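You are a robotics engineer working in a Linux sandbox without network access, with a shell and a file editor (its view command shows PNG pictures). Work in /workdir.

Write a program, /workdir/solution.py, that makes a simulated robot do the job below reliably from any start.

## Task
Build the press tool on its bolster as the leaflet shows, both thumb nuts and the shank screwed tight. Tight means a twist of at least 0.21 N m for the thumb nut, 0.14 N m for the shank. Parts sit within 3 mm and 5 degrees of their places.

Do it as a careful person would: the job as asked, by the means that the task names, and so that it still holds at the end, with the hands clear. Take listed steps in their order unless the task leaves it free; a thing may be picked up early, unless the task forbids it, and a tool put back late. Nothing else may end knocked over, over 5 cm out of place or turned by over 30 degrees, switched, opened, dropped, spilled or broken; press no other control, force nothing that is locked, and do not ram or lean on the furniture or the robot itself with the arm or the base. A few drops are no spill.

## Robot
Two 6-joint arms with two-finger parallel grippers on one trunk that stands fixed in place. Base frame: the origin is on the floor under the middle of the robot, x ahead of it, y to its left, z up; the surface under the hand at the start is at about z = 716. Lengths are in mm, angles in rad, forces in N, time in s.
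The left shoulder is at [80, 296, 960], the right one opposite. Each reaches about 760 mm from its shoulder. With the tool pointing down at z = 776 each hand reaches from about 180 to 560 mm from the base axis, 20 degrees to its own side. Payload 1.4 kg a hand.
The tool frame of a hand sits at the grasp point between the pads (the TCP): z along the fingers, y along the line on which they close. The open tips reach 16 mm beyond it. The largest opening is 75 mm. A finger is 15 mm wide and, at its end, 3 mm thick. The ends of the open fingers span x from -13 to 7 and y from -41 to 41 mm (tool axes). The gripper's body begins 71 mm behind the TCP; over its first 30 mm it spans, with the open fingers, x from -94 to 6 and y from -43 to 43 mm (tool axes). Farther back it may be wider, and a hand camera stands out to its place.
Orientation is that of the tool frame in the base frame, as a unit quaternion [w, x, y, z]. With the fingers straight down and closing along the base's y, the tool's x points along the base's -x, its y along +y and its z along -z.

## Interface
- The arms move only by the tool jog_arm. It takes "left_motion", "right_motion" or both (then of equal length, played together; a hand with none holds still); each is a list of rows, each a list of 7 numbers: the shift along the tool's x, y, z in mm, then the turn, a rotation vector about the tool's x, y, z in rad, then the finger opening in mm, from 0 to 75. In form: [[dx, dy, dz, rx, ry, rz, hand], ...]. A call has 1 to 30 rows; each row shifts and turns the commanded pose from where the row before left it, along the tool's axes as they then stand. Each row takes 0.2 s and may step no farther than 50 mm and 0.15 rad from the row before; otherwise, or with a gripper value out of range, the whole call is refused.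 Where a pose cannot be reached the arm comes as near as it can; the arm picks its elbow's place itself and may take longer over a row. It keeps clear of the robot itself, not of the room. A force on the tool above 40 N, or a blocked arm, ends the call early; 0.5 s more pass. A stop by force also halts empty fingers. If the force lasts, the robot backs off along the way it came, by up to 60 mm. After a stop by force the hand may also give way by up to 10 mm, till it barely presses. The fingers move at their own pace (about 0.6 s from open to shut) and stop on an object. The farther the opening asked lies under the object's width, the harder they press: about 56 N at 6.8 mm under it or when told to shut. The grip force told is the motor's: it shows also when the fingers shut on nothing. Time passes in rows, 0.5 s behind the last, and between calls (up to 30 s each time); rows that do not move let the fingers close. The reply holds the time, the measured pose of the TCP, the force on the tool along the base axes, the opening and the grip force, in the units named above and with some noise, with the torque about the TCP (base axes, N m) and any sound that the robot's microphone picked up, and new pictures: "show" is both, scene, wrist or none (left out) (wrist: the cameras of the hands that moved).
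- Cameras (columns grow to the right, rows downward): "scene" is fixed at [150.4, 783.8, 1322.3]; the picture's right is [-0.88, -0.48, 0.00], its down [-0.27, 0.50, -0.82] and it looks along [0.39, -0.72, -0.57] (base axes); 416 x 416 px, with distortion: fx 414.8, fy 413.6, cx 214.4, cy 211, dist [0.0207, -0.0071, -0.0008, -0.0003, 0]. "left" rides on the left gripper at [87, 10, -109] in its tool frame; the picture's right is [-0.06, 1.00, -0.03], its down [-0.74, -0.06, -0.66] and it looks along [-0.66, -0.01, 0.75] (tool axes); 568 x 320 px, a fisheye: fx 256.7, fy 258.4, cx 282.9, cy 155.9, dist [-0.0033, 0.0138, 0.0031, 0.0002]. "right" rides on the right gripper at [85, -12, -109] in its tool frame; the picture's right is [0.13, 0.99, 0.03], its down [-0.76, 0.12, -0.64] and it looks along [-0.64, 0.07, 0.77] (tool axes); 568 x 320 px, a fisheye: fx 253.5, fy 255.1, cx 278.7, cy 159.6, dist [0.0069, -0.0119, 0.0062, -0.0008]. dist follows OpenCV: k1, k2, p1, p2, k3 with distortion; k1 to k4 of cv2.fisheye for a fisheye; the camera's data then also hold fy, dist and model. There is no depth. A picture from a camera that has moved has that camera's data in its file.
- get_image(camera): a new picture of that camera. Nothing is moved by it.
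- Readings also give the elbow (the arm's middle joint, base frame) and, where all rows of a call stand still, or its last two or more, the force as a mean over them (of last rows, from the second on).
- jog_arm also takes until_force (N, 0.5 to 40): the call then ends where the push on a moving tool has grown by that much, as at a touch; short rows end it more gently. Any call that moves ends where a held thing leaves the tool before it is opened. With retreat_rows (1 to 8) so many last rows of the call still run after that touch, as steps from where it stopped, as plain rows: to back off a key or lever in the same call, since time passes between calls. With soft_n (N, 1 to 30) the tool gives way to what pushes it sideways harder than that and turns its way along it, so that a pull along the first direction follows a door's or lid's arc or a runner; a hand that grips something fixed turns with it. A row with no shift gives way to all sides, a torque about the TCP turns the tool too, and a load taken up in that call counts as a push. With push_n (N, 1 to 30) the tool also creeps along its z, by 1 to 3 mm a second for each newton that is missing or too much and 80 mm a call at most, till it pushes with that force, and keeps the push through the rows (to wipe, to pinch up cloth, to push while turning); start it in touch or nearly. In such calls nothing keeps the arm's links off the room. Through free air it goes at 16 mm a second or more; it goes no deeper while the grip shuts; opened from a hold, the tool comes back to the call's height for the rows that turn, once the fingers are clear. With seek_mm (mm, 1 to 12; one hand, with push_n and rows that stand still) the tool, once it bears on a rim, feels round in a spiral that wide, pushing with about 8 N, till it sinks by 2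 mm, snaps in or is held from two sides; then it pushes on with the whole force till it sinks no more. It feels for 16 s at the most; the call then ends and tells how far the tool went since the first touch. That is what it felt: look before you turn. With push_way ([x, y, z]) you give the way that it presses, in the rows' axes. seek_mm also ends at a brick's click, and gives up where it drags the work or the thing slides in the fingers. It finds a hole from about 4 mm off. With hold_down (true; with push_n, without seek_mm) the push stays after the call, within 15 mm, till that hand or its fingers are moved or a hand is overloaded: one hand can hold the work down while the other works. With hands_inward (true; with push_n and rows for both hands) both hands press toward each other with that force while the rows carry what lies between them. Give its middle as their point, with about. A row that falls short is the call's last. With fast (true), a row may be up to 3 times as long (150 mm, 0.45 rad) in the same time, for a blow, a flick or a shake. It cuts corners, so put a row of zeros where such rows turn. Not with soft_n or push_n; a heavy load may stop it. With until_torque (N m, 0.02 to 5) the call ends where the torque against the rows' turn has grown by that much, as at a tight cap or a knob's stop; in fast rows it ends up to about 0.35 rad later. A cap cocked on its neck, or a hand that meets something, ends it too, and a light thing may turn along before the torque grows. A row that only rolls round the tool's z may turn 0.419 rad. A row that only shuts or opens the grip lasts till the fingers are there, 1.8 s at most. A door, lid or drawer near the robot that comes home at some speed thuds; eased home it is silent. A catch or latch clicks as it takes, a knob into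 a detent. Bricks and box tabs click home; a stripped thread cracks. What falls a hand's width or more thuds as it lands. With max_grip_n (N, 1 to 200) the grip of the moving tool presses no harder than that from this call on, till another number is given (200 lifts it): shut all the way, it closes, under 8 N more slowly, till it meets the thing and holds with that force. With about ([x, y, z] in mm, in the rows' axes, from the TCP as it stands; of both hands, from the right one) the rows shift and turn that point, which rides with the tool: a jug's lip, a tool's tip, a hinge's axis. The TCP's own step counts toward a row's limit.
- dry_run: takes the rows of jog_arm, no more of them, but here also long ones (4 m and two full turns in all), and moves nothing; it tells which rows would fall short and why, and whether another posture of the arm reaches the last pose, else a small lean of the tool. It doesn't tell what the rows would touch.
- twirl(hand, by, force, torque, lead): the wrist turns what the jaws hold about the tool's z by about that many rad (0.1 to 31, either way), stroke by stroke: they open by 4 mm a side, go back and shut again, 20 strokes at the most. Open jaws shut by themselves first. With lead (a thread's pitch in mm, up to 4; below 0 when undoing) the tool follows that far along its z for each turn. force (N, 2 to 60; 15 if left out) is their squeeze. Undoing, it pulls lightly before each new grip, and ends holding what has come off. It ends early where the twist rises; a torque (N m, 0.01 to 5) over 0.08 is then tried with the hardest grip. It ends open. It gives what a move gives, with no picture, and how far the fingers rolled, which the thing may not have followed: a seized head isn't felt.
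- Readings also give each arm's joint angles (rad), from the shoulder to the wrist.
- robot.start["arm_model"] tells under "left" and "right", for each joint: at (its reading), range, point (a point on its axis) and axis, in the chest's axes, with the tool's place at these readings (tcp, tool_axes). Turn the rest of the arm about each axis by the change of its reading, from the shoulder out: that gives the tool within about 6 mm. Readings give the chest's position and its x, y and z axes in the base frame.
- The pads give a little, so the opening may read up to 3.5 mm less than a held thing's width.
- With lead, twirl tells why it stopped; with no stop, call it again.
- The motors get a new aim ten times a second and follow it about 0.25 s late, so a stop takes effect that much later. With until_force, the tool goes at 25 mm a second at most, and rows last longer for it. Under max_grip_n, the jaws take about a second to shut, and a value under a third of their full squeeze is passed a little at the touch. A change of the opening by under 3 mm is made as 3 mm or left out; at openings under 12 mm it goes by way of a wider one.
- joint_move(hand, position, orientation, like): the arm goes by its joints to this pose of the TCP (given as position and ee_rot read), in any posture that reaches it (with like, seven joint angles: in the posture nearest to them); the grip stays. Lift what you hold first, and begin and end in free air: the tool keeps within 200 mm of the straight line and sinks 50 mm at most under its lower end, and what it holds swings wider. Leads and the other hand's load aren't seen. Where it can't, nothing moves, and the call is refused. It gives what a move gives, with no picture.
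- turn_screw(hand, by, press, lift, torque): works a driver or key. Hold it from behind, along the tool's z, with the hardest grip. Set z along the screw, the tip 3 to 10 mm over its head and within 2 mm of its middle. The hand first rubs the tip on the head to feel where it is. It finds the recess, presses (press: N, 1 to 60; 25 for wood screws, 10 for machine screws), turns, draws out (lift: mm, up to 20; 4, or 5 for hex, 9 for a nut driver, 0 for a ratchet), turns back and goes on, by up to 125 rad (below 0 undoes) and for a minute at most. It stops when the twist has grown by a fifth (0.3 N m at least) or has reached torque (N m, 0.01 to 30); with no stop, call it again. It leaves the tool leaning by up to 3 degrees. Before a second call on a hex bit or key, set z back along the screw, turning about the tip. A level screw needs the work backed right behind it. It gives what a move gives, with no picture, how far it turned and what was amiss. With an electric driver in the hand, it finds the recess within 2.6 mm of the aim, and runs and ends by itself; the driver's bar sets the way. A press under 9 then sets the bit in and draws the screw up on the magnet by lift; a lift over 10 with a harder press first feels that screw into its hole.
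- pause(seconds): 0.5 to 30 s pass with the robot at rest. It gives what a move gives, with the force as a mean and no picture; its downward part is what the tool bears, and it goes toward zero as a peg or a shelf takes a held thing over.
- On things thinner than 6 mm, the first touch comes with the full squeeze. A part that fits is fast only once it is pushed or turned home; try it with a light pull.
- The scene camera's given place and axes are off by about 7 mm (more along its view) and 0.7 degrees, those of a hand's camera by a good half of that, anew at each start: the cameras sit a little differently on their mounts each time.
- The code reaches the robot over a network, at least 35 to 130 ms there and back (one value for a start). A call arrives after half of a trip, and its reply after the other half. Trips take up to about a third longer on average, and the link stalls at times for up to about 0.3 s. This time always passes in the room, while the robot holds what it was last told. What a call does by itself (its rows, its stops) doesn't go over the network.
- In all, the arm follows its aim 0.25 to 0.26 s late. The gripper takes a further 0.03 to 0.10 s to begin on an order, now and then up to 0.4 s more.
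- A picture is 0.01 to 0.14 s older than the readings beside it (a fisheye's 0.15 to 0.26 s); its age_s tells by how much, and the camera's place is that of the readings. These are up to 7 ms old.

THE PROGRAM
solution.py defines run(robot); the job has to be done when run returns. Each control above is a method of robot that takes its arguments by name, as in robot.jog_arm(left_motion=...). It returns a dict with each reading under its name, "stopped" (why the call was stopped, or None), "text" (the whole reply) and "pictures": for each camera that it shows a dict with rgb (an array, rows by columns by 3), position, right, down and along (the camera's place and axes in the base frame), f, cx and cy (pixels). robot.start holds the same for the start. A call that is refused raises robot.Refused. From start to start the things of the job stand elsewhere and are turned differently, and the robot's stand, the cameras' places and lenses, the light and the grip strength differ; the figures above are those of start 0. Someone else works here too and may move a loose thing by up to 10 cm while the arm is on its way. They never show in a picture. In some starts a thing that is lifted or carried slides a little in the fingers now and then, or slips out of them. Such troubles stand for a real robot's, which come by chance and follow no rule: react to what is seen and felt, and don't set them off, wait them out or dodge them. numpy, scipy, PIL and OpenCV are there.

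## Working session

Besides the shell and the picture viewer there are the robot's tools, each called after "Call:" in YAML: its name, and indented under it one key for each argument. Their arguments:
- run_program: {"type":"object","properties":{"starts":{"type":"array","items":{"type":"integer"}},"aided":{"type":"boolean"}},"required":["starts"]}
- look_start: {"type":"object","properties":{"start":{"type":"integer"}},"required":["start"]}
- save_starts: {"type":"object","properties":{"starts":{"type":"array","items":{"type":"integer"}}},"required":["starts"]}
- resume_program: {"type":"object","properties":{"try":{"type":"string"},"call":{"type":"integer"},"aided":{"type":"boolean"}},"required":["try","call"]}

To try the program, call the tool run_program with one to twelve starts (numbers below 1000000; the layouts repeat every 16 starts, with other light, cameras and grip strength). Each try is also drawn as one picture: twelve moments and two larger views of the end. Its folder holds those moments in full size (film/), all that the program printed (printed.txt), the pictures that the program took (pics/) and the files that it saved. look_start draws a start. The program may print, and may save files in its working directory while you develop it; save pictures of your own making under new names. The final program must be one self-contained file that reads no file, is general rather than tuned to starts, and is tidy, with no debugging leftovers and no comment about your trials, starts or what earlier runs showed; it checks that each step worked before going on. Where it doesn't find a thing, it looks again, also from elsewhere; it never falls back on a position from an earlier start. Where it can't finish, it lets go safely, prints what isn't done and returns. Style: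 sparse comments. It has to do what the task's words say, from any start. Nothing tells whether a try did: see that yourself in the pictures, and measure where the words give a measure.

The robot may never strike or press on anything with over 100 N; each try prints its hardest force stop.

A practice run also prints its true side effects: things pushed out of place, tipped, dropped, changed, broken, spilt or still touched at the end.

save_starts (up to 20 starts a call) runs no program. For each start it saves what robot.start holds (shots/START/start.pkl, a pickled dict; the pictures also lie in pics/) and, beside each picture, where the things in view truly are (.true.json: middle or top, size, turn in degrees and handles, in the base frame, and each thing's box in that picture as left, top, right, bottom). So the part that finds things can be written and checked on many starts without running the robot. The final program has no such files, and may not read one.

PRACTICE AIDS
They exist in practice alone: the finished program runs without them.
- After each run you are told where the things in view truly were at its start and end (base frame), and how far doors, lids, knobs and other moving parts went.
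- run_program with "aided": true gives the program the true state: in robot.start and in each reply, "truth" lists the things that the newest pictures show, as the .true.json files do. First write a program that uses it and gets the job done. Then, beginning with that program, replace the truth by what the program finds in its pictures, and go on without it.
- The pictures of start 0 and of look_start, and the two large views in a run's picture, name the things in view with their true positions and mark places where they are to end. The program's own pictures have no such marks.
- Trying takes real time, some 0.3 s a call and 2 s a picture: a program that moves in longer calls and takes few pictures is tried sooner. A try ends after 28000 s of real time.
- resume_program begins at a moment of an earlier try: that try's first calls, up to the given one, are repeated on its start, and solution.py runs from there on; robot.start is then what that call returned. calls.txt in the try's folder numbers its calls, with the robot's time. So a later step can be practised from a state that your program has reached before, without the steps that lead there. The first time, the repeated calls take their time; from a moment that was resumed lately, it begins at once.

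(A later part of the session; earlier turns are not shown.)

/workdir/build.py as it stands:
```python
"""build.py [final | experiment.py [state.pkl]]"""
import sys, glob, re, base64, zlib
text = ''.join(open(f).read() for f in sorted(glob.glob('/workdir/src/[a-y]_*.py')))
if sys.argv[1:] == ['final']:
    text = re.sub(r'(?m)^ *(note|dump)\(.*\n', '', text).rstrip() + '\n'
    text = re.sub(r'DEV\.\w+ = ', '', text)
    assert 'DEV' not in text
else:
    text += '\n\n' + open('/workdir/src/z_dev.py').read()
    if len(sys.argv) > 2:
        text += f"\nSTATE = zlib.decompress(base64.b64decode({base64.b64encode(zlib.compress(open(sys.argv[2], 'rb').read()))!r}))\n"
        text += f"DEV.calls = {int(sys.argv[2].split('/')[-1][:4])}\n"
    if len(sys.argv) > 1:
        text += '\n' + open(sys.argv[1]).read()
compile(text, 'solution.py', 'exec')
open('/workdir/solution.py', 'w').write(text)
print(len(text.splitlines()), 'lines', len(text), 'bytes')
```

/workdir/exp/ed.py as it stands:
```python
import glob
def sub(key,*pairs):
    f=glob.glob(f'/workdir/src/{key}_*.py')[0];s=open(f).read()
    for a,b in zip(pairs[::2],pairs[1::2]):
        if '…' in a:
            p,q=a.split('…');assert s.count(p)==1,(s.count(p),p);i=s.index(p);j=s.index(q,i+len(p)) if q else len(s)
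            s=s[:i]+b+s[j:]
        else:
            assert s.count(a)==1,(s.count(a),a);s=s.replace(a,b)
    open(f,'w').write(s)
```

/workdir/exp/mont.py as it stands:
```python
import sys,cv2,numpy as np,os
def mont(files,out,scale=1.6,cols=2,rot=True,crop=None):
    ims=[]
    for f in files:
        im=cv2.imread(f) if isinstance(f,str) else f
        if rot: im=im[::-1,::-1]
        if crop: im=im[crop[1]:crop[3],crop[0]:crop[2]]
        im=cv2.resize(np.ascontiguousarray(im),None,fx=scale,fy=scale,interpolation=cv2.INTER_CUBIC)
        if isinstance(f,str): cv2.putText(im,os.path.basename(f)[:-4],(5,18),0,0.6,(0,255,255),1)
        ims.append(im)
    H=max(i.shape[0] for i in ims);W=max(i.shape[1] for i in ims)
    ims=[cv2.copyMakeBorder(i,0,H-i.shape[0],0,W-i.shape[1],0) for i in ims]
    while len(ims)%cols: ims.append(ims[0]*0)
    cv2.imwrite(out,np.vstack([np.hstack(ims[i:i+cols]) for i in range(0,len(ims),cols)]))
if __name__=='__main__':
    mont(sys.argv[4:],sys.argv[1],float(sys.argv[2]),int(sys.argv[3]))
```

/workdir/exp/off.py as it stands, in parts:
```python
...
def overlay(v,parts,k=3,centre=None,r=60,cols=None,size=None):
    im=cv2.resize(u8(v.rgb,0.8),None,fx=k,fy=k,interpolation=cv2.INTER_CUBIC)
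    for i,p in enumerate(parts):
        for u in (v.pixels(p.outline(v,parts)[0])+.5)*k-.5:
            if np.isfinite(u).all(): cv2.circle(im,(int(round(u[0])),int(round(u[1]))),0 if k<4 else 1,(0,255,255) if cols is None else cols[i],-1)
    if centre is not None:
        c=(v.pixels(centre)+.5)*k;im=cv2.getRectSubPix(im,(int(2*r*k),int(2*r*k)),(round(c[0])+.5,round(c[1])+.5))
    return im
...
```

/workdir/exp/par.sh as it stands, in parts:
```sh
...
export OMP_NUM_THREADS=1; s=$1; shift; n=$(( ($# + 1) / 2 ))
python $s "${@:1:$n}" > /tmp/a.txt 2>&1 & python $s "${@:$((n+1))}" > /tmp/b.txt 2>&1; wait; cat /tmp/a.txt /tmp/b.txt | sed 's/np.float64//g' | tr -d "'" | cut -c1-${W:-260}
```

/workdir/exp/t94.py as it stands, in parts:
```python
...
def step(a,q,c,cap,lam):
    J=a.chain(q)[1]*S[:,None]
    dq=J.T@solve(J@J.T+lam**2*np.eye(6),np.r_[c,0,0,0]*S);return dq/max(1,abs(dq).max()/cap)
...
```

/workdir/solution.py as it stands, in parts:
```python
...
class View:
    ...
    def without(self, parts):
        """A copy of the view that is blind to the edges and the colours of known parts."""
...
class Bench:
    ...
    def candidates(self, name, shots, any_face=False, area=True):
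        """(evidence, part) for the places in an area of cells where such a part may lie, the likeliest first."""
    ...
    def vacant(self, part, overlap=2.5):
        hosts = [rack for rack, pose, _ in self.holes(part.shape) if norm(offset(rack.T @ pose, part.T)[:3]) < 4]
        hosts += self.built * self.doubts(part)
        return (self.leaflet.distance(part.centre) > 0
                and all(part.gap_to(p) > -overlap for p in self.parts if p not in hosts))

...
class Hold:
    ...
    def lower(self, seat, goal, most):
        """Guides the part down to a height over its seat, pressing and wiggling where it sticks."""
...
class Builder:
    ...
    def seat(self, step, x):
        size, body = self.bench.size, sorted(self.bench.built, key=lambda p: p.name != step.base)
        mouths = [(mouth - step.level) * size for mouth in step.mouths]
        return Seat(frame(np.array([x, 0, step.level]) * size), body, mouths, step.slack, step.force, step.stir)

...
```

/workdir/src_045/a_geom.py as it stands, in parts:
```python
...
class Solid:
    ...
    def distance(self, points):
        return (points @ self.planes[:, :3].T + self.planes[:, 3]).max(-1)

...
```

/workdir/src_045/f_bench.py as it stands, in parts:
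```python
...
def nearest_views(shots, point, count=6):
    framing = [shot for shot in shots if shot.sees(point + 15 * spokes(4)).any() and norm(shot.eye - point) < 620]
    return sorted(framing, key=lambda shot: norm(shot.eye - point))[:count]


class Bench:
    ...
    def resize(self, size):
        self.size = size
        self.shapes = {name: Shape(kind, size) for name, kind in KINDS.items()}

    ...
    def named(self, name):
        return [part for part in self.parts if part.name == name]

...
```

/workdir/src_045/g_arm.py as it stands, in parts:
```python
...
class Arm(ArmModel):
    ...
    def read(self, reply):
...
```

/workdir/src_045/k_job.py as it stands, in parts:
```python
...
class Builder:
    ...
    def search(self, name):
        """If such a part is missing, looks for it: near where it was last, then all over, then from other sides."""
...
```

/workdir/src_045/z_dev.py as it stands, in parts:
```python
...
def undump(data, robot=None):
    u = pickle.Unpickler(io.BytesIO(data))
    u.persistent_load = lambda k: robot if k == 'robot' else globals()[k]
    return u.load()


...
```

Call:
run_program:
  starts: [320,321,322,324,332,333]

```text
start 320: the program ran to its end; ended at 2389 s after 1611 calls; force stops 0; side effects: none; picture: runs/045_start320/film.png
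truly, at the start (base frame, mm): guide pillar middle [561.0, 391.0, 766.0], turned -12.0 degrees; long dowel middle [549.0, 296.0, 747.0], turned 9.0 degrees; brass spacer middle [502.0, 198.0, 721.0], turned 85.0 degrees; pillar spring middle [385.0, 346.0, 737.0], turned 147.0 degrees; bronze guide bush middle [458.0, 400.0, 727.0], turned 145.0 degrees; guide pillar middle [555.0, 344.0, 766.0], turned 171.0 degrees; long dowel middle [544.0, 248.0, 747.0], turned 20.0 degrees; brass spacer middle [310.0, 27.0, 721.0], turned 138.0 degrees; pillar spring middle [711.0, 332.0, 737.0], turned -89.0 degrees; bronze guide bush middle [360.0, 144.0, 727.0], turned 112.0 degrees; die plate middle [333.0, -245.0, 723.0], turned -152.0 degrees; stripper plate middle [581.0, 2.0, 721.0], turned 153.0 degrees; punch plate middle [585.0, -277.0, 738.0], turned 27.0 degrees; thin punch middle [395.0, -62.0, 738.0], turned -150.0 degrees; thick punch middle [430.0, 337.0, 738.0], turned 84.0 degrees; thin punch middle [647.0, 344.0, 738.0], turned -115.0 degrees
truly, at the end (base frame, mm): guide pillar middle [476.0, 119.0, 766.0], turned 149.0 degrees; pillar spring middle [454.0, -5.0, 757.0], turned 34.0 degrees; bronze guide bush middle [476.0, 119.0, 789.0], turned -157.0 degrees; guide pillar middle [454.0, -5.0, 766.0], turned 126.0 degrees; pillar spring middle [475.0, 119.0, 757.0], turned 171.0 degrees; bronze guide bush middle [453.0, -5.0, 789.0], turned 105.0 degrees; die plate middle [465.0, 57.0, 743.0], turned -99.0 degrees; stripper plate middle [465.0, 57.0, 764.0], turned 81.0 degrees; punch plate middle [465.0, 58.0, 805.0], turned 79.0 degrees; head plate middle [465.0, 58.0, 811.0], turned 79.0 degrees; thumb nut middle [472.0, 92.0, 824.0], turned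 -92.0 degrees; thumb nut middle [458.0, 23.0, 824.0], turned -103.0 degrees; shank middle [465.0, 58.0, 832.0], turned 61.0 degrees; pin stand middle [527.0, 323.0, 727.0], turned -97.0 degrees
Trying again: the thumb nut is not where it was.
The press tool is built and screwed tight.

start 321: the program ran to its end; ended at 2158 s after 1431 calls; force stops 0; side effects: none; picture: runs/045_start321/film.png
truly, at the start (base frame, mm): guide pillar middle [437.0, 401.0, 777.0], turned -110.0 degrees; long dowel middle [452.0, 301.0, 756.0], turned -36.0 degrees; brass spacer middle [346.0, 457.0, 729.0], turned 178.0 degrees; pillar spring middle [460.0, 102.0, 745.0], turned -177.0 degrees; bronze guide bush middle [178.0, 532.0, 736.0], turned -171.0 degrees; guide pillar middle [445.0, 351.0, 777.0], turned 96.0 degrees; long dowel middle [459.0, 251.0, 756.0], turned 140.0 degrees; brass spacer middle [251.0, 40.0, 729.0], turned -151.0 degrees; pillar spring middle [536.0, 470.0, 745.0], turned -113.0 degrees; bronze guide bush middle [263.0, 267.0, 736.0], turned 142.0 degrees; die plate middle [608.0, -226.0, 731.0], turned 29.0 degrees; stripper plate middle [295.0, -287.0, 729.0], turned 137.0 degrees; punch plate middle [421.0, -216.0, 747.0], turned -76.0 degrees; thin punch middle [539.0, 50.0, 747.0], turned 48.0 degrees; thick punch middle [500.0, 213.0, 747.0], turned -43.0 degrees; thin punch middle [512.0, 19.0, 747.0], turned -95.0 degrees
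truly, at the end (base frame, mm): guide pillar middle [371.0, 94.0, 777.0], turned -163.0 degrees; pillar spring middle [434.0, -22.0, 767.0], turned 152.0 degrees; bronze guide bush middle [372.0, 95.0, 800.0], turned 84.0 degrees; guide pillar middle [433.0, -22.0, 777.0], turned 165.0 degrees; pillar spring middle [370.0, 94.0, 767.0], turned 174.0 degrees; die plate middle [402.0, 36.0, 752.0], turned 120.0 degrees; stripper plate middle [402.0, 36.0, 774.0], turned 119.0 degrees; punch plate middle [402.0, 36.0, 817.0], turned -63.0 degrees; head plate middle [402.0, 35.0, 823.0], turned 117.0 degrees; thumb nut middle [385.0, 69.0, 836.0], turned -124.0 degrees; thumb nut middle [419.0, 3.0, 837.0], turned 3.0 degrees; shank middle [402.0, 36.0, 846.0], turned 7.0 degrees; pin stand middle [422.0, 322.0, 736.0], turned -82.0 degrees
Trying again: the left arm was stopped: stopped in row 6 (left hand): the held thing left the tool; the commanded pose is now the measured one.
Trying again: the shank is not where it was.
The press tool is built and screwed tight.

start 322: the program ran to its end; ended at 1724 s after 1098 calls; force stops 0; side effects: none; picture: runs/045_start322/film.png
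truly, at the start (base frame, mm): guide pillar middle [607.0, 237.0, 779.0], turned -81.0 degrees; long dowel middle [624.0, 138.0, 759.0], turned -122.0 degrees; brass spacer middle [656.0, 32.0, 732.0], turned 73.0 degrees; pillar spring middle [785.0, 249.0, 748.0], turned -27.0 degrees; bronze guide bush middle [389.0, 130.0, 738.0], turned -163.0 degrees; guide pillar middle [615.0, 188.0, 779.0], turned 110.0 degrees; long dowel middle [633.0, 88.0, 759.0], turned 67.0 degrees; brass spacer middle [726.0, 150.0, 732.0], turned -97.0 degrees; pillar spring middle [515.0, 275.0, 748.0], turned 73.0 degrees; bronze guide bush middle [427.0, 295.0, 738.0], turned -71.0 degrees; die plate middle [384.0, 29.0, 733.0], turned -88.0 degrees; stripper plate middle [388.0, -497.0, 732.0], turned 174.0 degrees; punch plate middle [560.0, -398.0, 750.0], turned 135.0 degrees; thin punch middle [534.0, 346.0, 750.0], turned 41.0 degrees; thick punch middle [569.0, -268.0, 750.0], turned 59.0 degrees; thin punch middle [455.0, 78.0, 750.0], turned -87.0 degrees
truly, at the end (base frame, mm): guide pillar middle [426.0, 363.0, 775.0], turned -61.0 degrees; long dowel middle [559.0, -75.0, 759.0], turned -159.0 degrees; pillar spring middle [785.0, 249.0, 748.0], turned -27.0 degrees; bronze guide bush middle [389.0, 130.0, 738.0], turned -163.0 degrees; guide pillar middle [582.0, 196.0, 779.0], turned 121.0 degrees; long dowel middle [598.0, -137.0, 759.0], turned 75.0 degrees; brass spacer middle [559.0, -75.0, 766.0], turned -159.0 degrees; pillar spring middle [515.0, 275.0, 748.0], turned 73.0 degrees; bronze guide bush middle [427.0, 295.0, 738.0], turned -71.0 degrees; die plate middle [579.0, -106.0, 755.0], turned -58.0 degrees; stripper plate middle [579.0, -106.0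, 776.0], turned 122.0 degrees; punch plate middle [460.0, -447.0, 750.0], turned 180.0 degrees; thin punch middle [534.0, 346.0, 750.0], turned 41.0 degrees; thick punch middle [569.0, -268.0, 750.0], turned 59.0 degrees; thin punch middle [455.0, 78.0, 750.0], turned -87.0 degrees; head plate middle [392.0, -330.0, 733.0], turned -144.0 degrees
Trying again: the fingers do not get down to the spacer.
Trying again: the spacer does not go in.
Trying again: the left arm was stopped: stopped in row 5 (left hand): the held thing left the tool; the commanded pose is now the measured one.
Trying again: the stripper plate is not where it was.
Trying again: the stripper plate is not where it was.
Trying again: the pillar is not where it was.
Trying again: the pillar is not where it was.
Trying again: the pillar is not where it was.
Trying again: the pillar is not where it was.
Trying again: the pillar is not where it was.
Trying again: the pillar is not where it was.
Trying again: the pillar is not where it was.
Trying again: the pillar is not where it was.
Trying again: the pillar is not where it was.
Trying again: the pillar is not where it was.
Trying again: the pillar is not where it was.
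Trying again: the pillar is not where it was.
Trying again: the pillar is not where it was.
Stopped: too many tries came to nothing. Not done: fit pillar, fit spring, fit bush, fit punch plate, fit thin punch, fit thick punch, fit head plate, fit thumb nut, tighten thumb nut, fit shank, tighten shank.

start 324: the program ran to its end; ended at 2561 s after 1698 calls; force stops 0; side effects: none; picture: runs/045_start324/film.png
truly, at the start (base frame, mm): guide pillar middle [507.0, 326.0, 781.0], turned 103.0 degrees; long dowel middle [531.0, 230.0, 761.0], turned -5.0 degrees; brass spacer middle [306.0, 307.0, 734.0], turned 15.0 degrees; pillar spring middle [395.0, 218.0, 750.0], turned 110.0 degrees; bronze guide bush middle [614.0, 245.0, 741.0], turned -174.0 degrees; guide pillar middle [519.0, 278.0, 781.0], turned -12.0 degrees; long dowel middle [543.0, 181.0, 761.0], turned -149.0 degrees; brass spacer middle [327.0, 137.0, 734.0], turned -74.0 degrees; pillar spring middle [498.0, 416.0, 750.0], turned -62.0 degrees; bronze guide bush middle [493.0, 481.0, 741.0], turned 152.0 degrees; die plate middle [360.0, -355.0, 736.0], turned 52.0 degrees; stripper plate middle [353.0, -45.0, 734.0], turned 78.0 degrees; punch plate middle [550.0, -315.0, 752.0], turned 91.0 degrees; thin punch middle [389.0, 151.0, 752.0], turned 168.0 degrees; thick punch middle [600.0, 31.0, 752.0], turned 157.0 degrees; thin punch middle [359.0, 434.0, 752.0], turned -21.0 degrees
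truly, at the end (base frame, mm): guide pillar middle [469.0, 16.0, 781.0], turned 77.0 degrees; guide pillar middle [533.0, -97.0, 781.0], turned -16.0 degrees; pillar spring middle [469.0, 16.0, 771.0], turned -137.0 degrees; bronze guide bush middle [470.0, 16.0, 804.0], turned 122.0 degrees; die plate middle [502.0, -41.0, 757.0], turned -59.0 degrees; stripper plate middle [501.0, -40.0, 778.0], turned -59.0 degrees; punch plate middle [501.0, -40.0, 821.0], turned 118.0 degrees; head plate middle [500.0, -40.0, 826.0], turned 118.0 degrees; thumb nut middle [484.0, -8.0, 840.0], turned -28.0 degrees; thumb nut middle [518.0, -72.0, 840.0], turned -24.0 degrees; shank middle [500.0, -40.0, 848.0], turned 149.0 degrees; pin stand middle [498.0, 247.0, 741.0], turned -76.0 degrees
The press tool is built and screwed tight.

start 332: the program ran to its end; ended at 2752 s after 1890 calls; force stops 0; side effects: none; picture: runs/045_start332/film.png
truly, at the start (base frame, mm): guide pillar middle [576.0, 404.0, 778.0], turned -110.0 degrees; long dowel middle [557.0, 305.0, 758.0], turned -58.0 degrees; brass spacer middle [665.0, 455.0, 731.0], turned -174.0 degrees; pillar spring middle [476.0, 515.0, 747.0], turned 59.0 degrees; bronze guide bush middle [526.0, 184.0, 738.0], turned -83.0 degrees; guide pillar middle [567.0, 355.0, 778.0], turned -68.0 degrees; long dowel middle [547.0, 256.0, 758.0], turned 170.0 degrees; brass spacer middle [408.0, 285.0, 731.0], turned -89.0 degrees; pillar spring middle [407.0, 21.0, 747.0], turned 176.0 degrees; bronze guide bush middle [454.0, 325.0, 738.0], turned -150.0 degrees; die plate middle [427.0, -378.0, 733.0], turned 107.0 degrees; stripper plate middle [388.0, -134.0, 731.0], turned 38.0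 degrees; punch plate middle [589.0, -190.0, 749.0], turned -133.0 degrees; thin punch middle [415.0, 134.0, 749.0], turned -87.0 degrees; thick punch middle [422.0, 470.0, 749.0], turned -72.0 degrees; thin punch middle [688.0, 333.0, 749.0], turned 101.0 degrees
truly, at the end (base frame, mm): guide pillar middle [490.0, 81.0, 778.0], turned -150.0 degrees; pillar spring middle [490.0, 80.0, 768.0], turned 22.0 degrees; bronze guide bush middle [553.0, -34.0, 801.0], turned -96.0 degrees; guide pillar middle [554.0, -34.0, 778.0], turned -73.0 degrees; pillar spring middle [554.0, -35.0, 768.0], turned 174.0 degrees; bronze guide bush middle [490.0, 81.0, 801.0], turned -60.0 degrees; die plate middle [521.0, 23.0, 754.0], turned 120.0 degrees; stripper plate middle [521.0, 23.0, 775.0], turned 120.0 degrees; punch plate middle [521.0, 23.0, 819.0], turned -62.0 degrees; head plate middle [521.0, 24.0, 824.0], turned 119.0 degrees; thumb nut middle [504.0, 56.0, 838.0], turned 5.0 degrees; thumb nut middle [538.0, -9.0, 838.0], turned 59.0 degrees; shank middle [521.0, 24.0, 847.0], turned 161.0 degrees; pin stand middle [535.0, 335.0, 738.0], turned -101.0 degrees
Trying again: the left arm was stopped: stopped in row 4 (left hand): the held thing left the tool; the commanded pose is now the measured one.
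Trying again: the head plate is not where it was.
The press tool is built and screwed tight.

start 333: the program ran to its end; ended at 2101 s after 1444 calls; force stops 0; side effects: none; picture: runs/045_start333/film.png
truly, at the start (base frame, mm): guide pillar middle [517.0, 265.0, 777.0], turned 30.0 degrees; long dowel middle [516.0, 163.0, 757.0], turned -60.0 degrees; brass spacer middle [515.0, 400.0, 729.0], turned -10.0 degrees; pillar spring middle [365.0, 188.0, 746.0], turned 94.0 degrees; bronze guide bush middle [323.0, 12.0, 736.0], turned -129.0 degrees; guide pillar middle [516.0, 214.0, 777.0], turned 147.0 degrees; long dowel middle [516.0, 112.0, 757.0], turned 117.0 degrees; brass spacer middle [442.0, 58.0, 729.0], turned 160.0 degrees; pillar spring middle [531.0, 53.0, 746.0], turned -81.0 degrees; bronze guide bush middle [312.0, 266.0, 736.0], turned -30.0 degrees; die plate middle [632.0, -258.0, 731.0], turned -101.0 degrees; stripper plate middle [427.0, -279.0, 729.0], turned -77.0 degrees; punch plate middle [520.0, -269.0, 748.0], turned 100.0 degrees; thin punch middle [574.0, -107.0, 748.0], turned -147.0 degrees; thick punch middle [343.0, 346.0, 748.0], turned -36.0 degrees; thin punch middle [395.0, 156.0, 748.0], turned -149.0 degrees
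truly, at the end (base frame, mm): guide pillar middle [456.0, -1.0, 778.0], turned 19.0 degrees; pillar spring middle [455.0, -1.0, 768.0], turned 51.0 degrees; bronze guide bush middle [455.0, -135.0, 801.0], turned -159.0 degrees; guide pillar middle [456.0, -134.0, 778.0], turned 133.0 degrees; brass spacer middle [457.0, -105.0, 765.0], turned 136.0 degrees; pillar spring middle [456.0, -134.0, 768.0], turned -49.0 degrees; bronze guide bush middle [457.0, -1.0, 801.0], turned 176.0 degrees; die plate middle [456.0, -68.0, 753.0], turned -89.0 degrees; stripper plate middle [456.0, -68.0, 774.0], turned 90.0 degrees; punch plate middle [456.0, -68.0, 819.0], turned -91.0 degrees; head plate middle [455.0, -68.0, 824.0], turned -91.0 degrees; thumb nut middle [455.0, -105.0, 838.0], turned -38.0 degrees; thumb nut middle [457.0, -31.0, 838.0], turned -139.0 degrees; shank middle [455.0, -68.0, 847.0], turned -154.0 degrees
The press tool is built and screwed tight.
```

```bash
cd /workdir; grep -h "END wall" runs/045_*/log.txt; ./sm 045 322 | cut -c1-420; grep -nE "TROUBLE|SEARCH|confirm|PLAN|DRAG" runs/045_start322/log.txt | sed 's/np.float64//g' | cut -c1-200 | tail -75
```

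```text
[1611 2388] END wall 4557.51
[1431 2158] END wall 4054.52
[1098 1724] END wall 1910.08
[1698 2561] END wall 4695.47
[1890 2752] END wall 4946.45
[1444 2101] END wall 3709.99
== 322 1 !! jog_arm None 'heard: thud'
91 dowel g-0.8 96 !! coarse 0.23 0.44 -3 -4 0 L4:11.8 P(0.3 0.3 -6.0) L6:8 L6:5.6 L6:3.6 L6:3.5 L6:1.8 L12:-1.9 130 !! coarse 0.34 0.50 -1 -2 0 S0.0(-1.43 0.30 0) m1/-1 e23.58
145 dowel g-0.8 P(-0.4 0.1 -2.2) L6:10.3 L6:10.4 L6:9.5 L12:1.1 L12:1 176 !! coarse 0.30 0.45 -3 1 0 S1.0(3.99 0.39 0.3) m0/0 e18.70 182 !! coarse 0.18 0.28 -1 5 0
190 die g-0.2 195 !! coarse 0.33 0.53 -3 1 0 P(-0.3 0.4 -9.1) S0.0(53.75 0.71 0) m0/0 e187.36 250 !! held up 3.2 4.1 19 3.1 4.4 8.8 251 TROUBLE the fingers do not get down to the spacer 
280 spacer g-1.8 281 !! again 1.2 0.4 1.8 2.6 -4 0.2 P(1.5 0.5 1.1) P(-0.5 -0.2 1.2) P(-0.2 -0.2 1.1) P(-0.3 -0.2 1.0) P(-0.5 -0.2 1.2) P(-0.2 0 0.9) 357 !! coarse 0.39 0.49 -2 -1 0 P(-0.3 -0.2 0.9) P(-0.5 -0.2 0.8) P(-1.1 -0.7 0.9) P(-0.4 0.3 0.8) P(-0.5 0.5 0.9) 412 !! coarse 0.33 0.45 -2 -2 0 P(8 0.9 0.1) P(-1.3 -0.3 -4.7) 436 TROUBLE the spacer does not go in  442 !! coarse 0.19 0.35 5 7 0 442 !! again -9.8 -12.2
467 pillar g-0.7 470 !! jog_arm stopped in row 5 (left hand): the held thing left the tool; the commanded pose is now the measured one 'stopped in row 5 (left hand): the held thing left the tool; the commanded pose is now the measured one' 470 TROUBLE the left arm was stopped: stopped in row 5 (left hand): the held thing left the tool; the commanded pose is now the measured one 
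487 pillar g-0.7 519 !! again -1.5 1.7 -6 5.9 1.7 1.8 521 !! again 2.7 -0.1 -0.1 -0.8 0.2 2.2
619 spacer g-1.6 P(-0.7 0.4 -7.2) S0.0(10.70 0.41 -0.2) m0/0 e53.38
660 stripper g-0.5 L4:0.2 679 TROUBLE the stripper is not where it was  709 TROUBLE the stripper is not where it was 
748 stripper g-0.9 749 !! again -2.1 -1.8 1.2 -0.6 -4.4 1.3 755 !! coarse 0.31 0.45 0 3 0 P(-0.9 0.4 -6.5) S0.0(59.31 0.67 -0.1) m0/0 e240.49 794 TROUBLE the pillar is not where it was  821 TROUBLE the pillar is not where it was  846 TROUBLE the pillar is not where it was  871 TROUBLE the pillar is not where it was  894 TROUBLE the pillar is not where it was 
926 punch g-0.2 L4:-0.1 937 TROUBLE the pillar is not where it was  958 TROUBLE the pillar is not where it was  979 TROUBLE the pillar is not where it was  1000 TROUBLE the pillar is not where it was  1021 TROUBLE the pillar is not where it was  1046 TROUBLE the pillar is not where it was  1071 TROUBLE the pillar is not where it was  1096 TROUBLE the pillar is not where it was 
436:[251 389] PLAN spacer [654.4  32.1   4.9]
457:[262 403]   confirm [-5.3 -2.2  0. ] 0.73 0.54
942:[436 606] TROUBLE the spacer does not go in 
976:[452 628] PLAN spacer [724.2 150.1   4.9]
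998:[462 650]   confirm [-0.1  0.1  0.6] 0.81 0.43
1013:[470 663] TROUBLE the left arm was stopped: stopped in row 5 (left hand): the held thing left the tool; the commanded pose is now the measured one 
1014:[475 670] PLAN spacer [724.2 150.1   4.9]
1029:[481 681]   confirm [-0.  0.  0.] 0.82 0.47
1052:[499 707] PLAN spacer [724.2 150.1   4.9]
1070:[508 724]   confirm [0. 0. 0.] 0.80 0.57
1076:[510 729] DRAG [0.2 0.5 1.5] [13.8 -2.4 -3. ] 
1077:[511 730] DRAG [1.9 0.1 2.4] [-3.1  0.1  3.9] 
1078:[512 734] DRAG [-45.3  10.2   2. ] [14.3 -3.3 -4.7]  [-46.8  10.6   0. ]
1141:[541 778] SEARCH spacer [677.4 160.7   0. ] 7 [(array([ 597.9, -136.7,   39.8]), (0.9999999999999991)), (array([696.8, 154.2,   4.9]), (1.0))]
1142:[541 778] PLAN spacer [696.8 154.2   4.9]
1151:[544 794]   confirm [-0.3 -0.9  0. ] 0.68 0.56
1155:[545 797] DRAG [-0.1  0.1  4.7] [11.5 -1.7 -1.6] 
1156:[546 798] DRAG [ 1.1  0.4 -0.4] [-17.3   2.5   6.1] 
1157:[547 801] DRAG [-24.4   4.9  -0.3] [14.8 -3.4 -3.6]  [-23.4   5.4   0. ]
1227:[573 842] SEARCH spacer [673.2 158.7   0. ] 7 [(array([ 597.9, -136.7,   39.8]), (0.9999999999999991))]
1306:[604 898] SEARCH spacer [673.2 158.7   0. ] 16 [(array([ 597.9, -136.7,   39.8]), (0.9999999999999991)), (array([679.6, 156.1,   4.9]), (1.0))]
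1307:[604 898] PLAN spacer [679.6 156.1   4.9]
1323:[611 917]   confirm [0. 0. 0.] 0.00 None
1404:[647 965] PLAN stripper plate [ 387.5 -496.9    4.9]
1414:[652 978]   confirm [ 0.  -0.  -2.7] 0.95 0.78
1439:[671 1006] PLAN stripper plate [ 454.1 -190.     4.9]
1455:[679 1022]   confirm [-7.9  1.8 -0. ] 0.31 0.13
1456:[679 1022] TROUBLE the stripper plate is not where it was 
1486:[704 1065] SEARCH stripper plate [ 446.2 -188.2    0. ] 7 [(array([ 453.8, -190.7,    4.9]), (1.0))]
1487:[704 1065] PLAN stripper plate [ 453.8 -190.7    4.9]
1499:[709 1074]   confirm [-9.7  3.7  0.8] 0.29 0.11
1500:[709 1074] TROUBLE the stripper plate is not where it was 
1530:[734 1118] SEARCH stripper plate [ 444.1 -187.1    0. ] 7 [(array([ 453.8, -190.7,    4.9]), (1.0))]
1531:[734 1118] PLAN stripper plate [ 453.8 -190.7    4.9]
1545:[741 1130]   confirm [-7.3  3.8 -0.8] 0.70 0.27
1644:[794 1198] PLAN pillar [714.3 -34.    7.7]
1645:[794 1198] TROUBLE the pillar is not where it was 
1694:[821 1246] SEARCH pillar [714.3 -34.    0. ] 7 [(array([424.3, 362.1,  48.5]), (1.0)), (array([718.9, -34.3,   7.7]), (-6.6276077522200185e-09))]
1695:[821 1246] PLAN pillar [718.9 -34.3   7.7]
1696:[821 1246] TROUBLE the pillar is not where it was 
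1743:[846 1292] SEARCH pillar [718.9 -34.3   0. ] 7 [(array([424.3, 362.1,  48.5]), (1.0)), (array([ 707.9, -110.5,    7.7]), (-8.283334204578617e-10))]
1744:[846 1292] PLAN pillar [ 707.9 -110.5    7.7]
1745:[846 1292] TROUBLE the pillar is not where it was 
1792:[871 1341] SEARCH pillar [ 707.9 -110.5    0. ] 7 [(array([424.3, 362.1,  48.5]), (1.0)), (array([ 702.4, -187.2,    7.7]), (-2.215282859401831e-09))]
1793:[871 1341] PLAN pillar [ 702.4 -187.2    7.7]
1794:[871 1341] TROUBLE the pillar is not where it was 
1842:[894 1384] SEARCH pillar [ 702.4 -187.2    0. ] 7 [(array([424.3, 362.1,  48.5]), (1.0)), (array([ 693.1, -270.3,    7.7]), (3.4864783924001235e-09))]
1843:[894 1384] PLAN pillar [ 693.1 -270.3    7.7]
1844:[894 1384] TROUBLE the pillar is not where it was 
1888:[915 1418] SEARCH pillar [ 693.1 -270.3    0. ] 7 [(array([424.3, 362.1,  48.5]), (1.0)), (array([ 685.8, -362.5,    7.7]), (-2.6353968202492636e-09))]
1889:[915 1418] PLAN pillar [ 685.8 -362.5    7.7]
1901:[920 1428]   confirm [-0.  -0.  -0.3] 0.94 0.78
1924:[937 1455] PLAN pillar [ 685.8 -362.5    7.7]
1925:[937 1455] TROUBLE the pillar is not where it was 
1971:[958 1482] SEARCH pillar [ 685.8 -362.5    0. ] 7 [(array([424.3, 362.1,  48.5]), (1.0)), (array([ 693.2, -277.8,    7.7]), (5.221769454078351e-10))]
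1972:[958 1482] PLAN pillar [ 693.2 -277.8    7.7]
1973:[958 1482] TROUBLE the pillar is not where it was 
2017:[979 1514] SEARCH pillar [ 693.2 -277.8    0. ] 7 [(array([424.3, 362.1,  48.5]), (1.0)), (array([ 685.6, -362.8,    7.7]), (-2.539758499060349e-09))]
2018:[979 1514] PLAN pillar [ 685.6 -362.8    7.7]
2019:[979 1514] TROUBLE the pillar is not where it was 
2065:[1000 1548] SEARCH pillar [ 685.6 -362.8    0. ] 7 [(array([424.3, 362.1,  48.5]), (1.0)), (array([ 692.6, -303.4,    7.7]), (-4.904024498187995e-10))]
2066:[1000 1548] PLAN pillar [ 692.6 -303.4    7.7]
2069:[1000 1548] TROUBLE the pillar is not where it was 
2110:[1021 1579] SEARCH pillar [ 692.6 -303.4    0. ] 7 [(array([424.3, 362.1,  48.5]), (1.0)), (array([ 696.4, -257.9,    7.7]), (9.082121409758787e-10))]
2111:[1021 1579] PLAN pillar [ 696.4 -257.9    7.7]
2112:[1021 1579] TROUBLE the pillar is not where it was 
2162:[1046 1626] SEARCH pillar [ 696.4 -257.9    0. ] 7 [(array([424.3, 362.1,  48.5]), (1.0)), (array([ 706.3, -145.4,    7.7]), (-5.7653654677213315e-11))]
2163:[1046 1626] PLAN pillar [ 706.3 -145.4    7.7]
2164:[1046 1626] TROUBLE the pillar is not where it was 
2213:[1071 1669] SEARCH pillar [ 706.3 -145.4    0. ] 7 [(array([424.3, 362.1,  48.5]), (1.0)), (array([711.2, -88.5,   7.7]), (1.741669726487763e-09))]
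2214:[1071 1669] PLAN pillar [711.2 -88.5   7.7]
2215:[1071 1669] TROUBLE the pillar is not where it was 
2260:[1096 1715] SEARCH pillar [711.2 -88.5   0. ] 7 [(array([424.3, 362.1,  48.5]), (1.0)), (array([ 703.4, -179.6,    7.7]), (-1.2325891446668003e-09))]
2261:[1096 1715] PLAN pillar [ 703.4 -179.6    7.7]
2262:[1096 1715] TROUBLE the pillar is not where it was 
```

View /workdir/runs/045_start322/film.png

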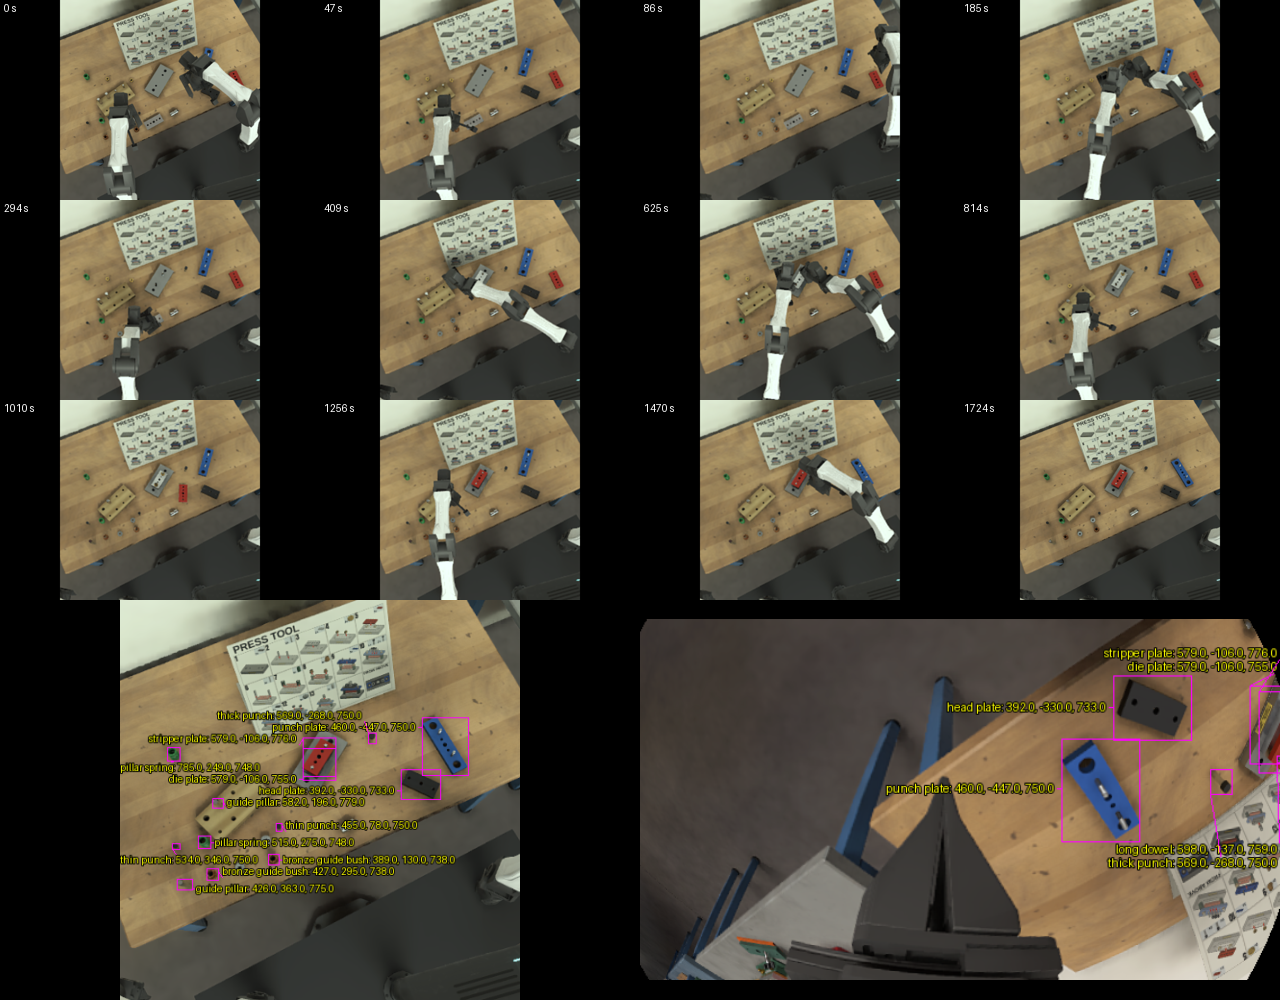

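```bash
cd /workdir && grep -E "cand pillar" runs/045_start322/log.txt | awk '{print $1,$5,$6,$7,$8,$9,$10,$11,$12}' | tr -d '[]' | awk '$2>0.16' | head -24 | cut -c1-70 | paste - - -; grep -E "afresh" runs/045_start322/log.txt | head -30 | cut -c1-90 | awk '{$2="";print}' | paste - -; ./sm 045 320 321 324 332 333 | sed -E 's/ [0-9]+ !! coarse [-0-9. ]+0 / /g; s/ m-?[0-9]+\/-?[0-9]+ e[-0-9.]+//g' | awk 'length>170 || /TROUBLE|==/' | grep -v TIGHT | cut -c1-520
```

```text
604 0.82 714. -34. 8. True True  	604 0.45  708. -106. 8. False False 	821 0.55  706. -182. 8. False False 
821 0.52 719. -34. 8. True True  	821 0.48  706. -140. 8. False True 	821 0.45 713. -71. 8. False False  
821 0.44  707. -110. 8. False False 	846 0.53  708. -111. 8. True True 	846 0.49  703. -180. 8. False False 
846 0.49 710. -85. 8. False False  	846 0.46  706. -143. 8. False False 	846 0.33 717. -32. 8. False False  
871 0.48  702. -187. 8. True True 	871 0.46  706. -143. 8. False False 	871 0.44 712. -71. 8. False True  
871 0.38  708. -111. 8. False False 	871 0.33 716. -33. 8. False True  	894 0.50  693. -270. 8. True True 
894 0.50  690. -322. 8. False False 	894 0.49  691. -322. 8. False False 	894 0.45  706. -147. 8. False True 
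894 0.34 716. -34. 8. False True  	915 0.68  686. -362. 8. True True 	915 0.47  692. -306. 8. False False 
[302  afresh 0.61 0.58 [-5.2 -1.7 1.4 0.7 -2.1 0.1]	[308  afresh 0.66 0.66 [0. 0. 0. 0. 0. 0.]
[315  afresh 0.53 0.55 [-6.6 -2.2 1.3 -4.2 13.6 0.1]	[319  afresh 0.68 0.61 [-1. -0.3 0.3 -6.8 21.9 0.1]
[323  afresh 0.65 0.62 [-5.2 -1.6 1.2 -3.7 12.1 0.1]	[326  afresh 0.66 0.65 [-0.8 -0.2 0.2 0.3 -0.8 0. ]
[330  afresh 0.65 0.65 [-7.1 -2.2 0.9 -8.8 27.9 -0. ]	[340  afresh 0.56 0.66 [ -0.5 -0.2 0. 10. -31.3 0.2]
[347  afresh 0.66 0.64 [-3.6 -1.1 0.2 -2.7 8.6 -0. ]	[352  afresh 0.67 0.68 [-2.1 -0.7 0.2 -4. 12.9 0.1]
[363  afresh 0.64 0.55 [ 8.4 2.7 -0.9 9. -28.8 -0.1]	[367  afresh 0.64 0.64 [-1.2 -0.4 0.1 -2.8 8.8 -0. ]
[390  afresh 0.67 0.67 [0. 0. 0. 0. 0. 0.]	[393  afresh 0.67 0.67 [0. 0. 0. 0. 0. 0.]
[399  afresh 0.63 0.63 [0. 0. 0. 0. 0. 0.]	[407  afresh 0.65 0.65 [ 8. 2.5 -0.5 1.5 -5.1 -0.1]
[413  afresh 0.54 0.60 [ 3.3 1. -0.1 2.7 -8.2 0.1]	[422  afresh 0.51 0.67 [ 8.1 2.5 -0.8 1.5 -4.8 0. ]
== 320
626 punch g-0.2 P(-1.8 -1.8 -7.1) P(0.8 0.6 0.1) 665 !! held up -12.6 16 9.5 9.4 0.6 11.4 10.1 8.7 P(-3.5 -2.8 -9.4) P(0.1 2.2 -1.5) L4:7.9 P(-0.7 -0.3 -0.2) P(0.1 -1.3 0.9) P(0.3 0.2 -0.4) L4:13.7 P(2.1 2.3 -0.6) P(0.4 -0.7 -0.0) L4:10.4 P(0.7 -0.4 -0.8) L4:14 P(2.8 2.6 -0.6) L4:13.1 P(0.7 1.3 -0.9) L4:13.8 P(0.8 1.5 -0.9) P(0.3 -0.4 -6.0) L6:0.2 S0.2(148.35 0.57 0.8)
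1020 head g0.0 P(-0.8 -0.4 -5.8) 1042 !! held up 4.6 10.5 10.5 2.3 3.8 4 P(-0.7 0.7 -7.8) 1062 !! held up 2.4 11.1 11.4 11.4 1.9 3.3 3.8 3.7 P(-0.9 0.3 -7.7) 1078 !! held up 2.3 11.4 11.3 10.9 2.1 4.4 4.1 3.7 P(-0.8 0 -7.4) P(-0.6 -0.5 0.1) P(-0.7 -0.6 -5.1) L6:-0.2 S0.0(67.47 0.62 0.6)
1140 nut g-1.2 P(0.3 0 -4.0) S0.0(24.10 0.52 0.1) S7.3(15.84 0.66 0.1) S5.8(2.30 0.60 0.1) S3.7(5.25 0.61 0.1) S1.2(6.49 0.59 0.3) S0.5(5.81 0.61 0.1) 1246 TROUBLE the nut is not where it was 
== 321
654 thin g-1.2 656 !! jog_arm stopped in row 6 (left hand): the held thing left the tool; the commanded pose is now the measured one 'stopped in row 6 (left hand): the held thing left the tool; the commanded pose is now the measured one' 656 TROUBLE the left arm was stopped: stopped in row 6 (left hand): the held thing left the tool; the commanded pose is now the measured one 
== 324
1014 head g-0.1 P(-0.6 0 -8.3) 1038 !! held up 2.2 11.2 11.1 11.2 1.9 1.3 1.6 2.3 P(-0.5 -0.3 -6.0) 1064 !! held up 4.6 10.7 10.7 1.7 8.4 8.3 P(-0.7 -0.8 -6.7) P(-1 -0.3 -4.4) L6:0.6 S0.6(82.44 0.68 0.2)
== 332
898 thin g-1.8 900 !! jog_arm stopped in row 4 (left hand): the held thing left the tool; the commanded pose is now the measured one 'stopped in row 4 (left hand): the held thing left the tool; the commanded pose is now the measured one' 900 TROUBLE the left arm was stopped: stopped in row 4 (left hand): the held thing left the tool; the commanded pose is now the measured one 
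1086 head g-0.3 L4:1.9 1105 TROUBLE the head is not where it was 
== 333
```

```bash
cd /workdir/exp && export OMP_NUM_THREADS=1 && cat > t133.py <<'E'
exec(open('/workdir/exp/off.py').read())
import glob
for f in sorted(glob.glob('/workdir/runs/045_start322/*search.pkl'))[5:9]:
    shots,bench=undump(open(f,'rb').read())
    p=[p for p in bench.named('pillar') if p.lying][0];print(f[-15:],p.centre,bench.leaflet.distance(p.centre),bench.leaflet.distance(p.skin).min())
v=nearest_views(shots,p.centre,2)
cv2.imwrite('/workdir/pics/v1.png',np.hstack([cv2.resize(overlay(s,q,3,p.centre,70),(330,330))[::-1,::-1] for s in v for q in ([],[p])]))
E
python t133.py; ls ../runs/045_start322 | grep sight | sed -n '14,45p' | tr '\n' ' '
```

```text
0821_search.pkl [718.93 -34.32   7.67] 1.4413046686540838 -5.965042277527914
0846_search.pkl [ 707.95 -110.54    7.67] 4.444594789433609 -6.755649711822912
0871_search.pkl [ 702.43 -187.15    7.67] 2.4905394323365044 -8.348207151872089
0894_search.pkl [ 693.11 -270.28    7.67] 3.3715103353308677 -9.237290499944152
0295_sight.pkl 0298_sight.pkl 0302_sight.pkl 0308_sight.pkl 0315_sight.pkl 0319_sight.pkl 0323_sight.pkl 0326_sight.pkl 0330_sight.pkl 0340_sight.pkl 0347_sight.pkl 0352_sight.pkl 0358_sight.pkl 0363_sight.pkl 0367_sight.pkl 0370_sight.pkl 0376_sight.pkl 0386_sight.pkl 0390_sight.pkl 0393_sight.pkl 0399_sight.pkl 0407_sight.pkl 0413_sight.pkl 0422_sight.pkl 0430_sight.pkl 0436_sight.pkl 0446_sight.pkl 0629_sight.pkl 0632_sight.pkl 0641_sight.pkl 0760_sight.pkl 0774_sight.pkl 
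```

View /workdir/pics/v1.png

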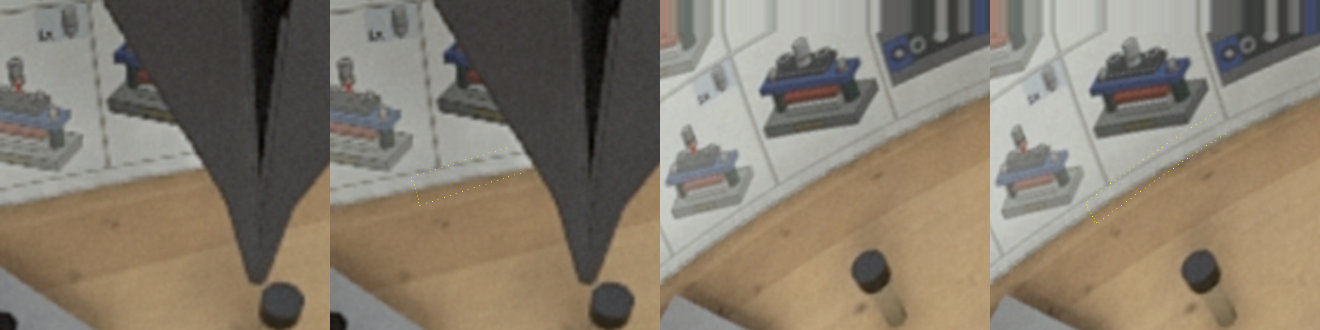

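```bash
cd /workdir/exp && export OMP_NUM_THREADS=1 && cat > e102.py <<'E'
from ed import sub
sub('k', '''        self.search(step.name)
        part = min(''', '''        for name in [part.name for part in bench.missed] + [step.name]:
            self.search(name)
        part = min(''', "        for _ in range(14):\n            try:", "        for _ in range(20):\n            try:")
sub('f', "self.leaflet.distance(part.centre) > 0\n", "self.leaflet.distance(part.centre) > 7 * part.lying\n")
sub('i', '''                self.misses += 1
''', '''                self.misses += 1
            elif mouth > seat.mouths[-1]:
                self.lower(seat, seat.mouths[-1] + 7, 0)
''')
E
python e102.py && cat > t134.py <<'E'
exec(open('/workdir/exp/off.py').read())
import glob
L=[]
def note(*a):L.append(a)
shots,bench=undump(open(f'/workdir/runs/045_start322/{sys.argv[1]}_search.pkl','rb').read())
bench.parts=[p for p in bench.parts if not(p.name=='pillar' and p.lying)]
views=[s.without(bench.parts) for s in shots]
for n in sys.argv[2:]:
    print(n,[(round(e,2),p.centre.round().tolist(),round(float(bench.leaflet.distance(p.centre)),1)) for e,p in bench.candidates(n,views,True) if bench.vacant(p)][:5])
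E
(timeout 100 python t134.py 0604 pillar > /tmp/a.txt 2>&1 &  timeout 100 python t134.py 0915 pillar dowel > /tmp/b.txt 2>&1; wait; cat /tmp/a.txt /tmp/b.txt | sed 's/np.float64//g'); cd ..; python build.py final; awk 'length>120' solution.py; head -30 solution.py; grep -nE "^\s*#|  # " solution.py | grep -v -- "-----" | cut -c1-150; grep -n "print(\|open(" solution.py
```

```text
pillar [((0.1), [819.0, -467.0, 49.0], 29.0), ((0.09), [818.0, -467.0, 49.0], 28.6), ((0.04), [442.0, 376.0, 49.0], 323.7), ((0.01), [763.0, -565.0, 49.0], 131.6), ((0.01), [763.0, -564.0, 49.0], 131.2)]
pillar [((0.13), [348.0, 303.0, 49.0], 382.8), ((0.12), [349.0, 303.0, 49.0], 382.8), ((0.1), [604.0, 238.0, 52.0], 203.0), ((0.05), [499.0, -653.0, 49.0], 246.0), ((0.03), [552.0, 161.0, 72.0], 197.4)]
dowel [((0.22), [630.0, 268.0, 28.0], 235.7), ((0.22), [631.0, 274.0, 28.0], 241.1), ((0.21), [601.0, 231.0, 51.0], 195.5), ((0.16), [598.0, 227.0, 51.0], 191.5), ((0.09), [578.0, 77.0, 32.0], 148.5)]
2482 lines 127644 bytes
"""Builds the press tool on its bolster with two soft arms and their hand cameras.

Lengths are in mm. The world frame is the base frame with the bench top at z = 0.
Knots in the bench top calibrate the arms; parts are found by fitting their outlines.
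"""
import copy
import itertools
from collections import namedtuple
from contextlib import suppress
from functools import cached_property, partial

import cv2
import numpy as np
from numpy.linalg import inv, solve
from scipy import ndimage, sparse
from scipy.sparse.csgraph import connected_components, dijkstra
from scipy.spatial import ConvexHull, cKDTree

X, Y, Z = np.eye(3)


class Trouble(Exception):
    """A move did not work out, but may on another try."""


class Failure(Exception):
    """The job cannot be finished."""


# ---------------------------------------------------------------- geometry
283:        glare = 0.33 * (ahead - behind) / (ahead + behind + 1)  # the bright side spills over the dark one
321:FRICTION = np.array([7, 28, 17, 13, 14, 14]) * 1e-3  # how far a joint trails its command
322:STIFFNESS = np.array([80, 80, 80, 10, 10, 10]) * 1e3  # N mm / rad
328:# Rows: joint offset, give under weight, give under drive, gear error, slack, base pose, flange pose, stretch,
329:# and a shift of the tool that holds as far as no joint has to turn by more than TAKE_UP for it.
338:# A finger's outline as its camera sees it, with y counted from the pad.
346:# Balls that cover the arm: (link, share of its length, offset, radius), (x, y, z, radius), and one for the camera.
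512:WARP = np.array([25, 0.05, 0.05, 1.5e-4, 1.5e-4, 1.5e-4])  # shift, stretch and bend of an uncalibrated plan
513:WOBBLE = np.array([0.6, 0.6, 0.5, 0.002, 0.002, 0.002])  # what the arm's model leaves unexplained
694:# Sizes hold for a set of size 1. The first block or round is the piece that has the colour.
699:STEEL, ALUMINIUM = 75e-6, 27e-6  # N / mm^3
755:        self.sag = min(14, self.height / 4)  # room that is left under it, as it may slide in the fingers
918:LEANS = [(0, 0), (1, 0), (0.5, 0.2), (0.5, -0.2), (0.9, 0.4), (0.9, -0.4)]  # share of a ledge's height, and slope
1179:APPROACH = np.array([1, 1, 1, -1, 1, 1])  # the way in which each joint comes to rest
1180:IDLE = APPROACH * [0.6, 0.2, 0, 0.3, 0.5, 0.5]  # share of the friction that keeps the gears on one flank
1185:# A joint's lead by: friction, friction under weight, weight, load, and local errors forward and back.
2223:# Tool poses of the left hand for the survey: x, y, z, yaw, tilt, side lean. The right hand mirrors them.
2230:# Rounds of a search: turn of the hand, first and last of the survey's poses, radius searched, evidence asked.
2233:# The leaflet's steps: the plate that gives the place, places along it, levels of the seat and of the openings,
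2234:# free slide, push, whether to stir, and the thread (length, pitch, twist in N m) that takes it on from there.
2389:            # One nut alone would tip the head plate, so the first stops just short of it.
2441:                print(f"Trying again: {trouble}.")
2477:        print("The press tool is built and screwed tight.")
2480:        print(f"Stopped: {reason}. Not done: {', '.join(left)}.")
```

```bash
cd /workdir && cat > exp/lint.py <<'E'
import ast,builtins,symtable,re
s=open('/workdir/solution.py').read();t=symtable.symtable(s,'s','exec');top={x.get_name() for x in t.get_symbols() if x.is_assigned() or x.is_imported() or x.is_namespace()}
def walk(t):
    yield t
    for c in t.get_children(): yield from walk(c)
used={x.get_name() for c in walk(t) for x in c.get_symbols() if x.is_referenced() and (x.is_global() or c is t)}
print('undefined',used-top-set(dir(builtins)),'unused',top-used)
tree=ast.parse(s);A=[n for n in ast.walk(tree) if isinstance(n,ast.Attribute)]
load={n.attr for n in A if isinstance(n.ctx,ast.Load)}
print('attrs',{n.attr for n in A if isinstance(n.ctx,ast.Store)}-load,'methods',[f.name for c in tree.body if isinstance(c,ast.ClassDef) for f in c.body if isinstance(f,ast.FunctionDef) and f.name not in load and f.name[:2]!='__'])
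for f in ast.walk(tree):
    if isinstance(f,ast.FunctionDef):
        N=[n for n in ast.walk(f) if isinstance(n,ast.Name)];u={n.id for n in N if isinstance(n.ctx,ast.Store)}|{a.arg for a in f.args.args}
        u-={n.id for n in N if isinstance(n.ctx,ast.Load)}|{'_','self'}
        if u: print(f.name,u)
E
python exp/lint.py; python -c "import solution"; rm -rf __pycache__; mkdir -p src_046; cp src/* src_046/; cp solution.py src_046/solution_final.txt; md5sum solution.py
```

```text
undefined set() unused {'pitch', '_', 'run'}
attrs set() methods ['fit']
1572f49066182c4e9183da5d3308c214  solution.py
```

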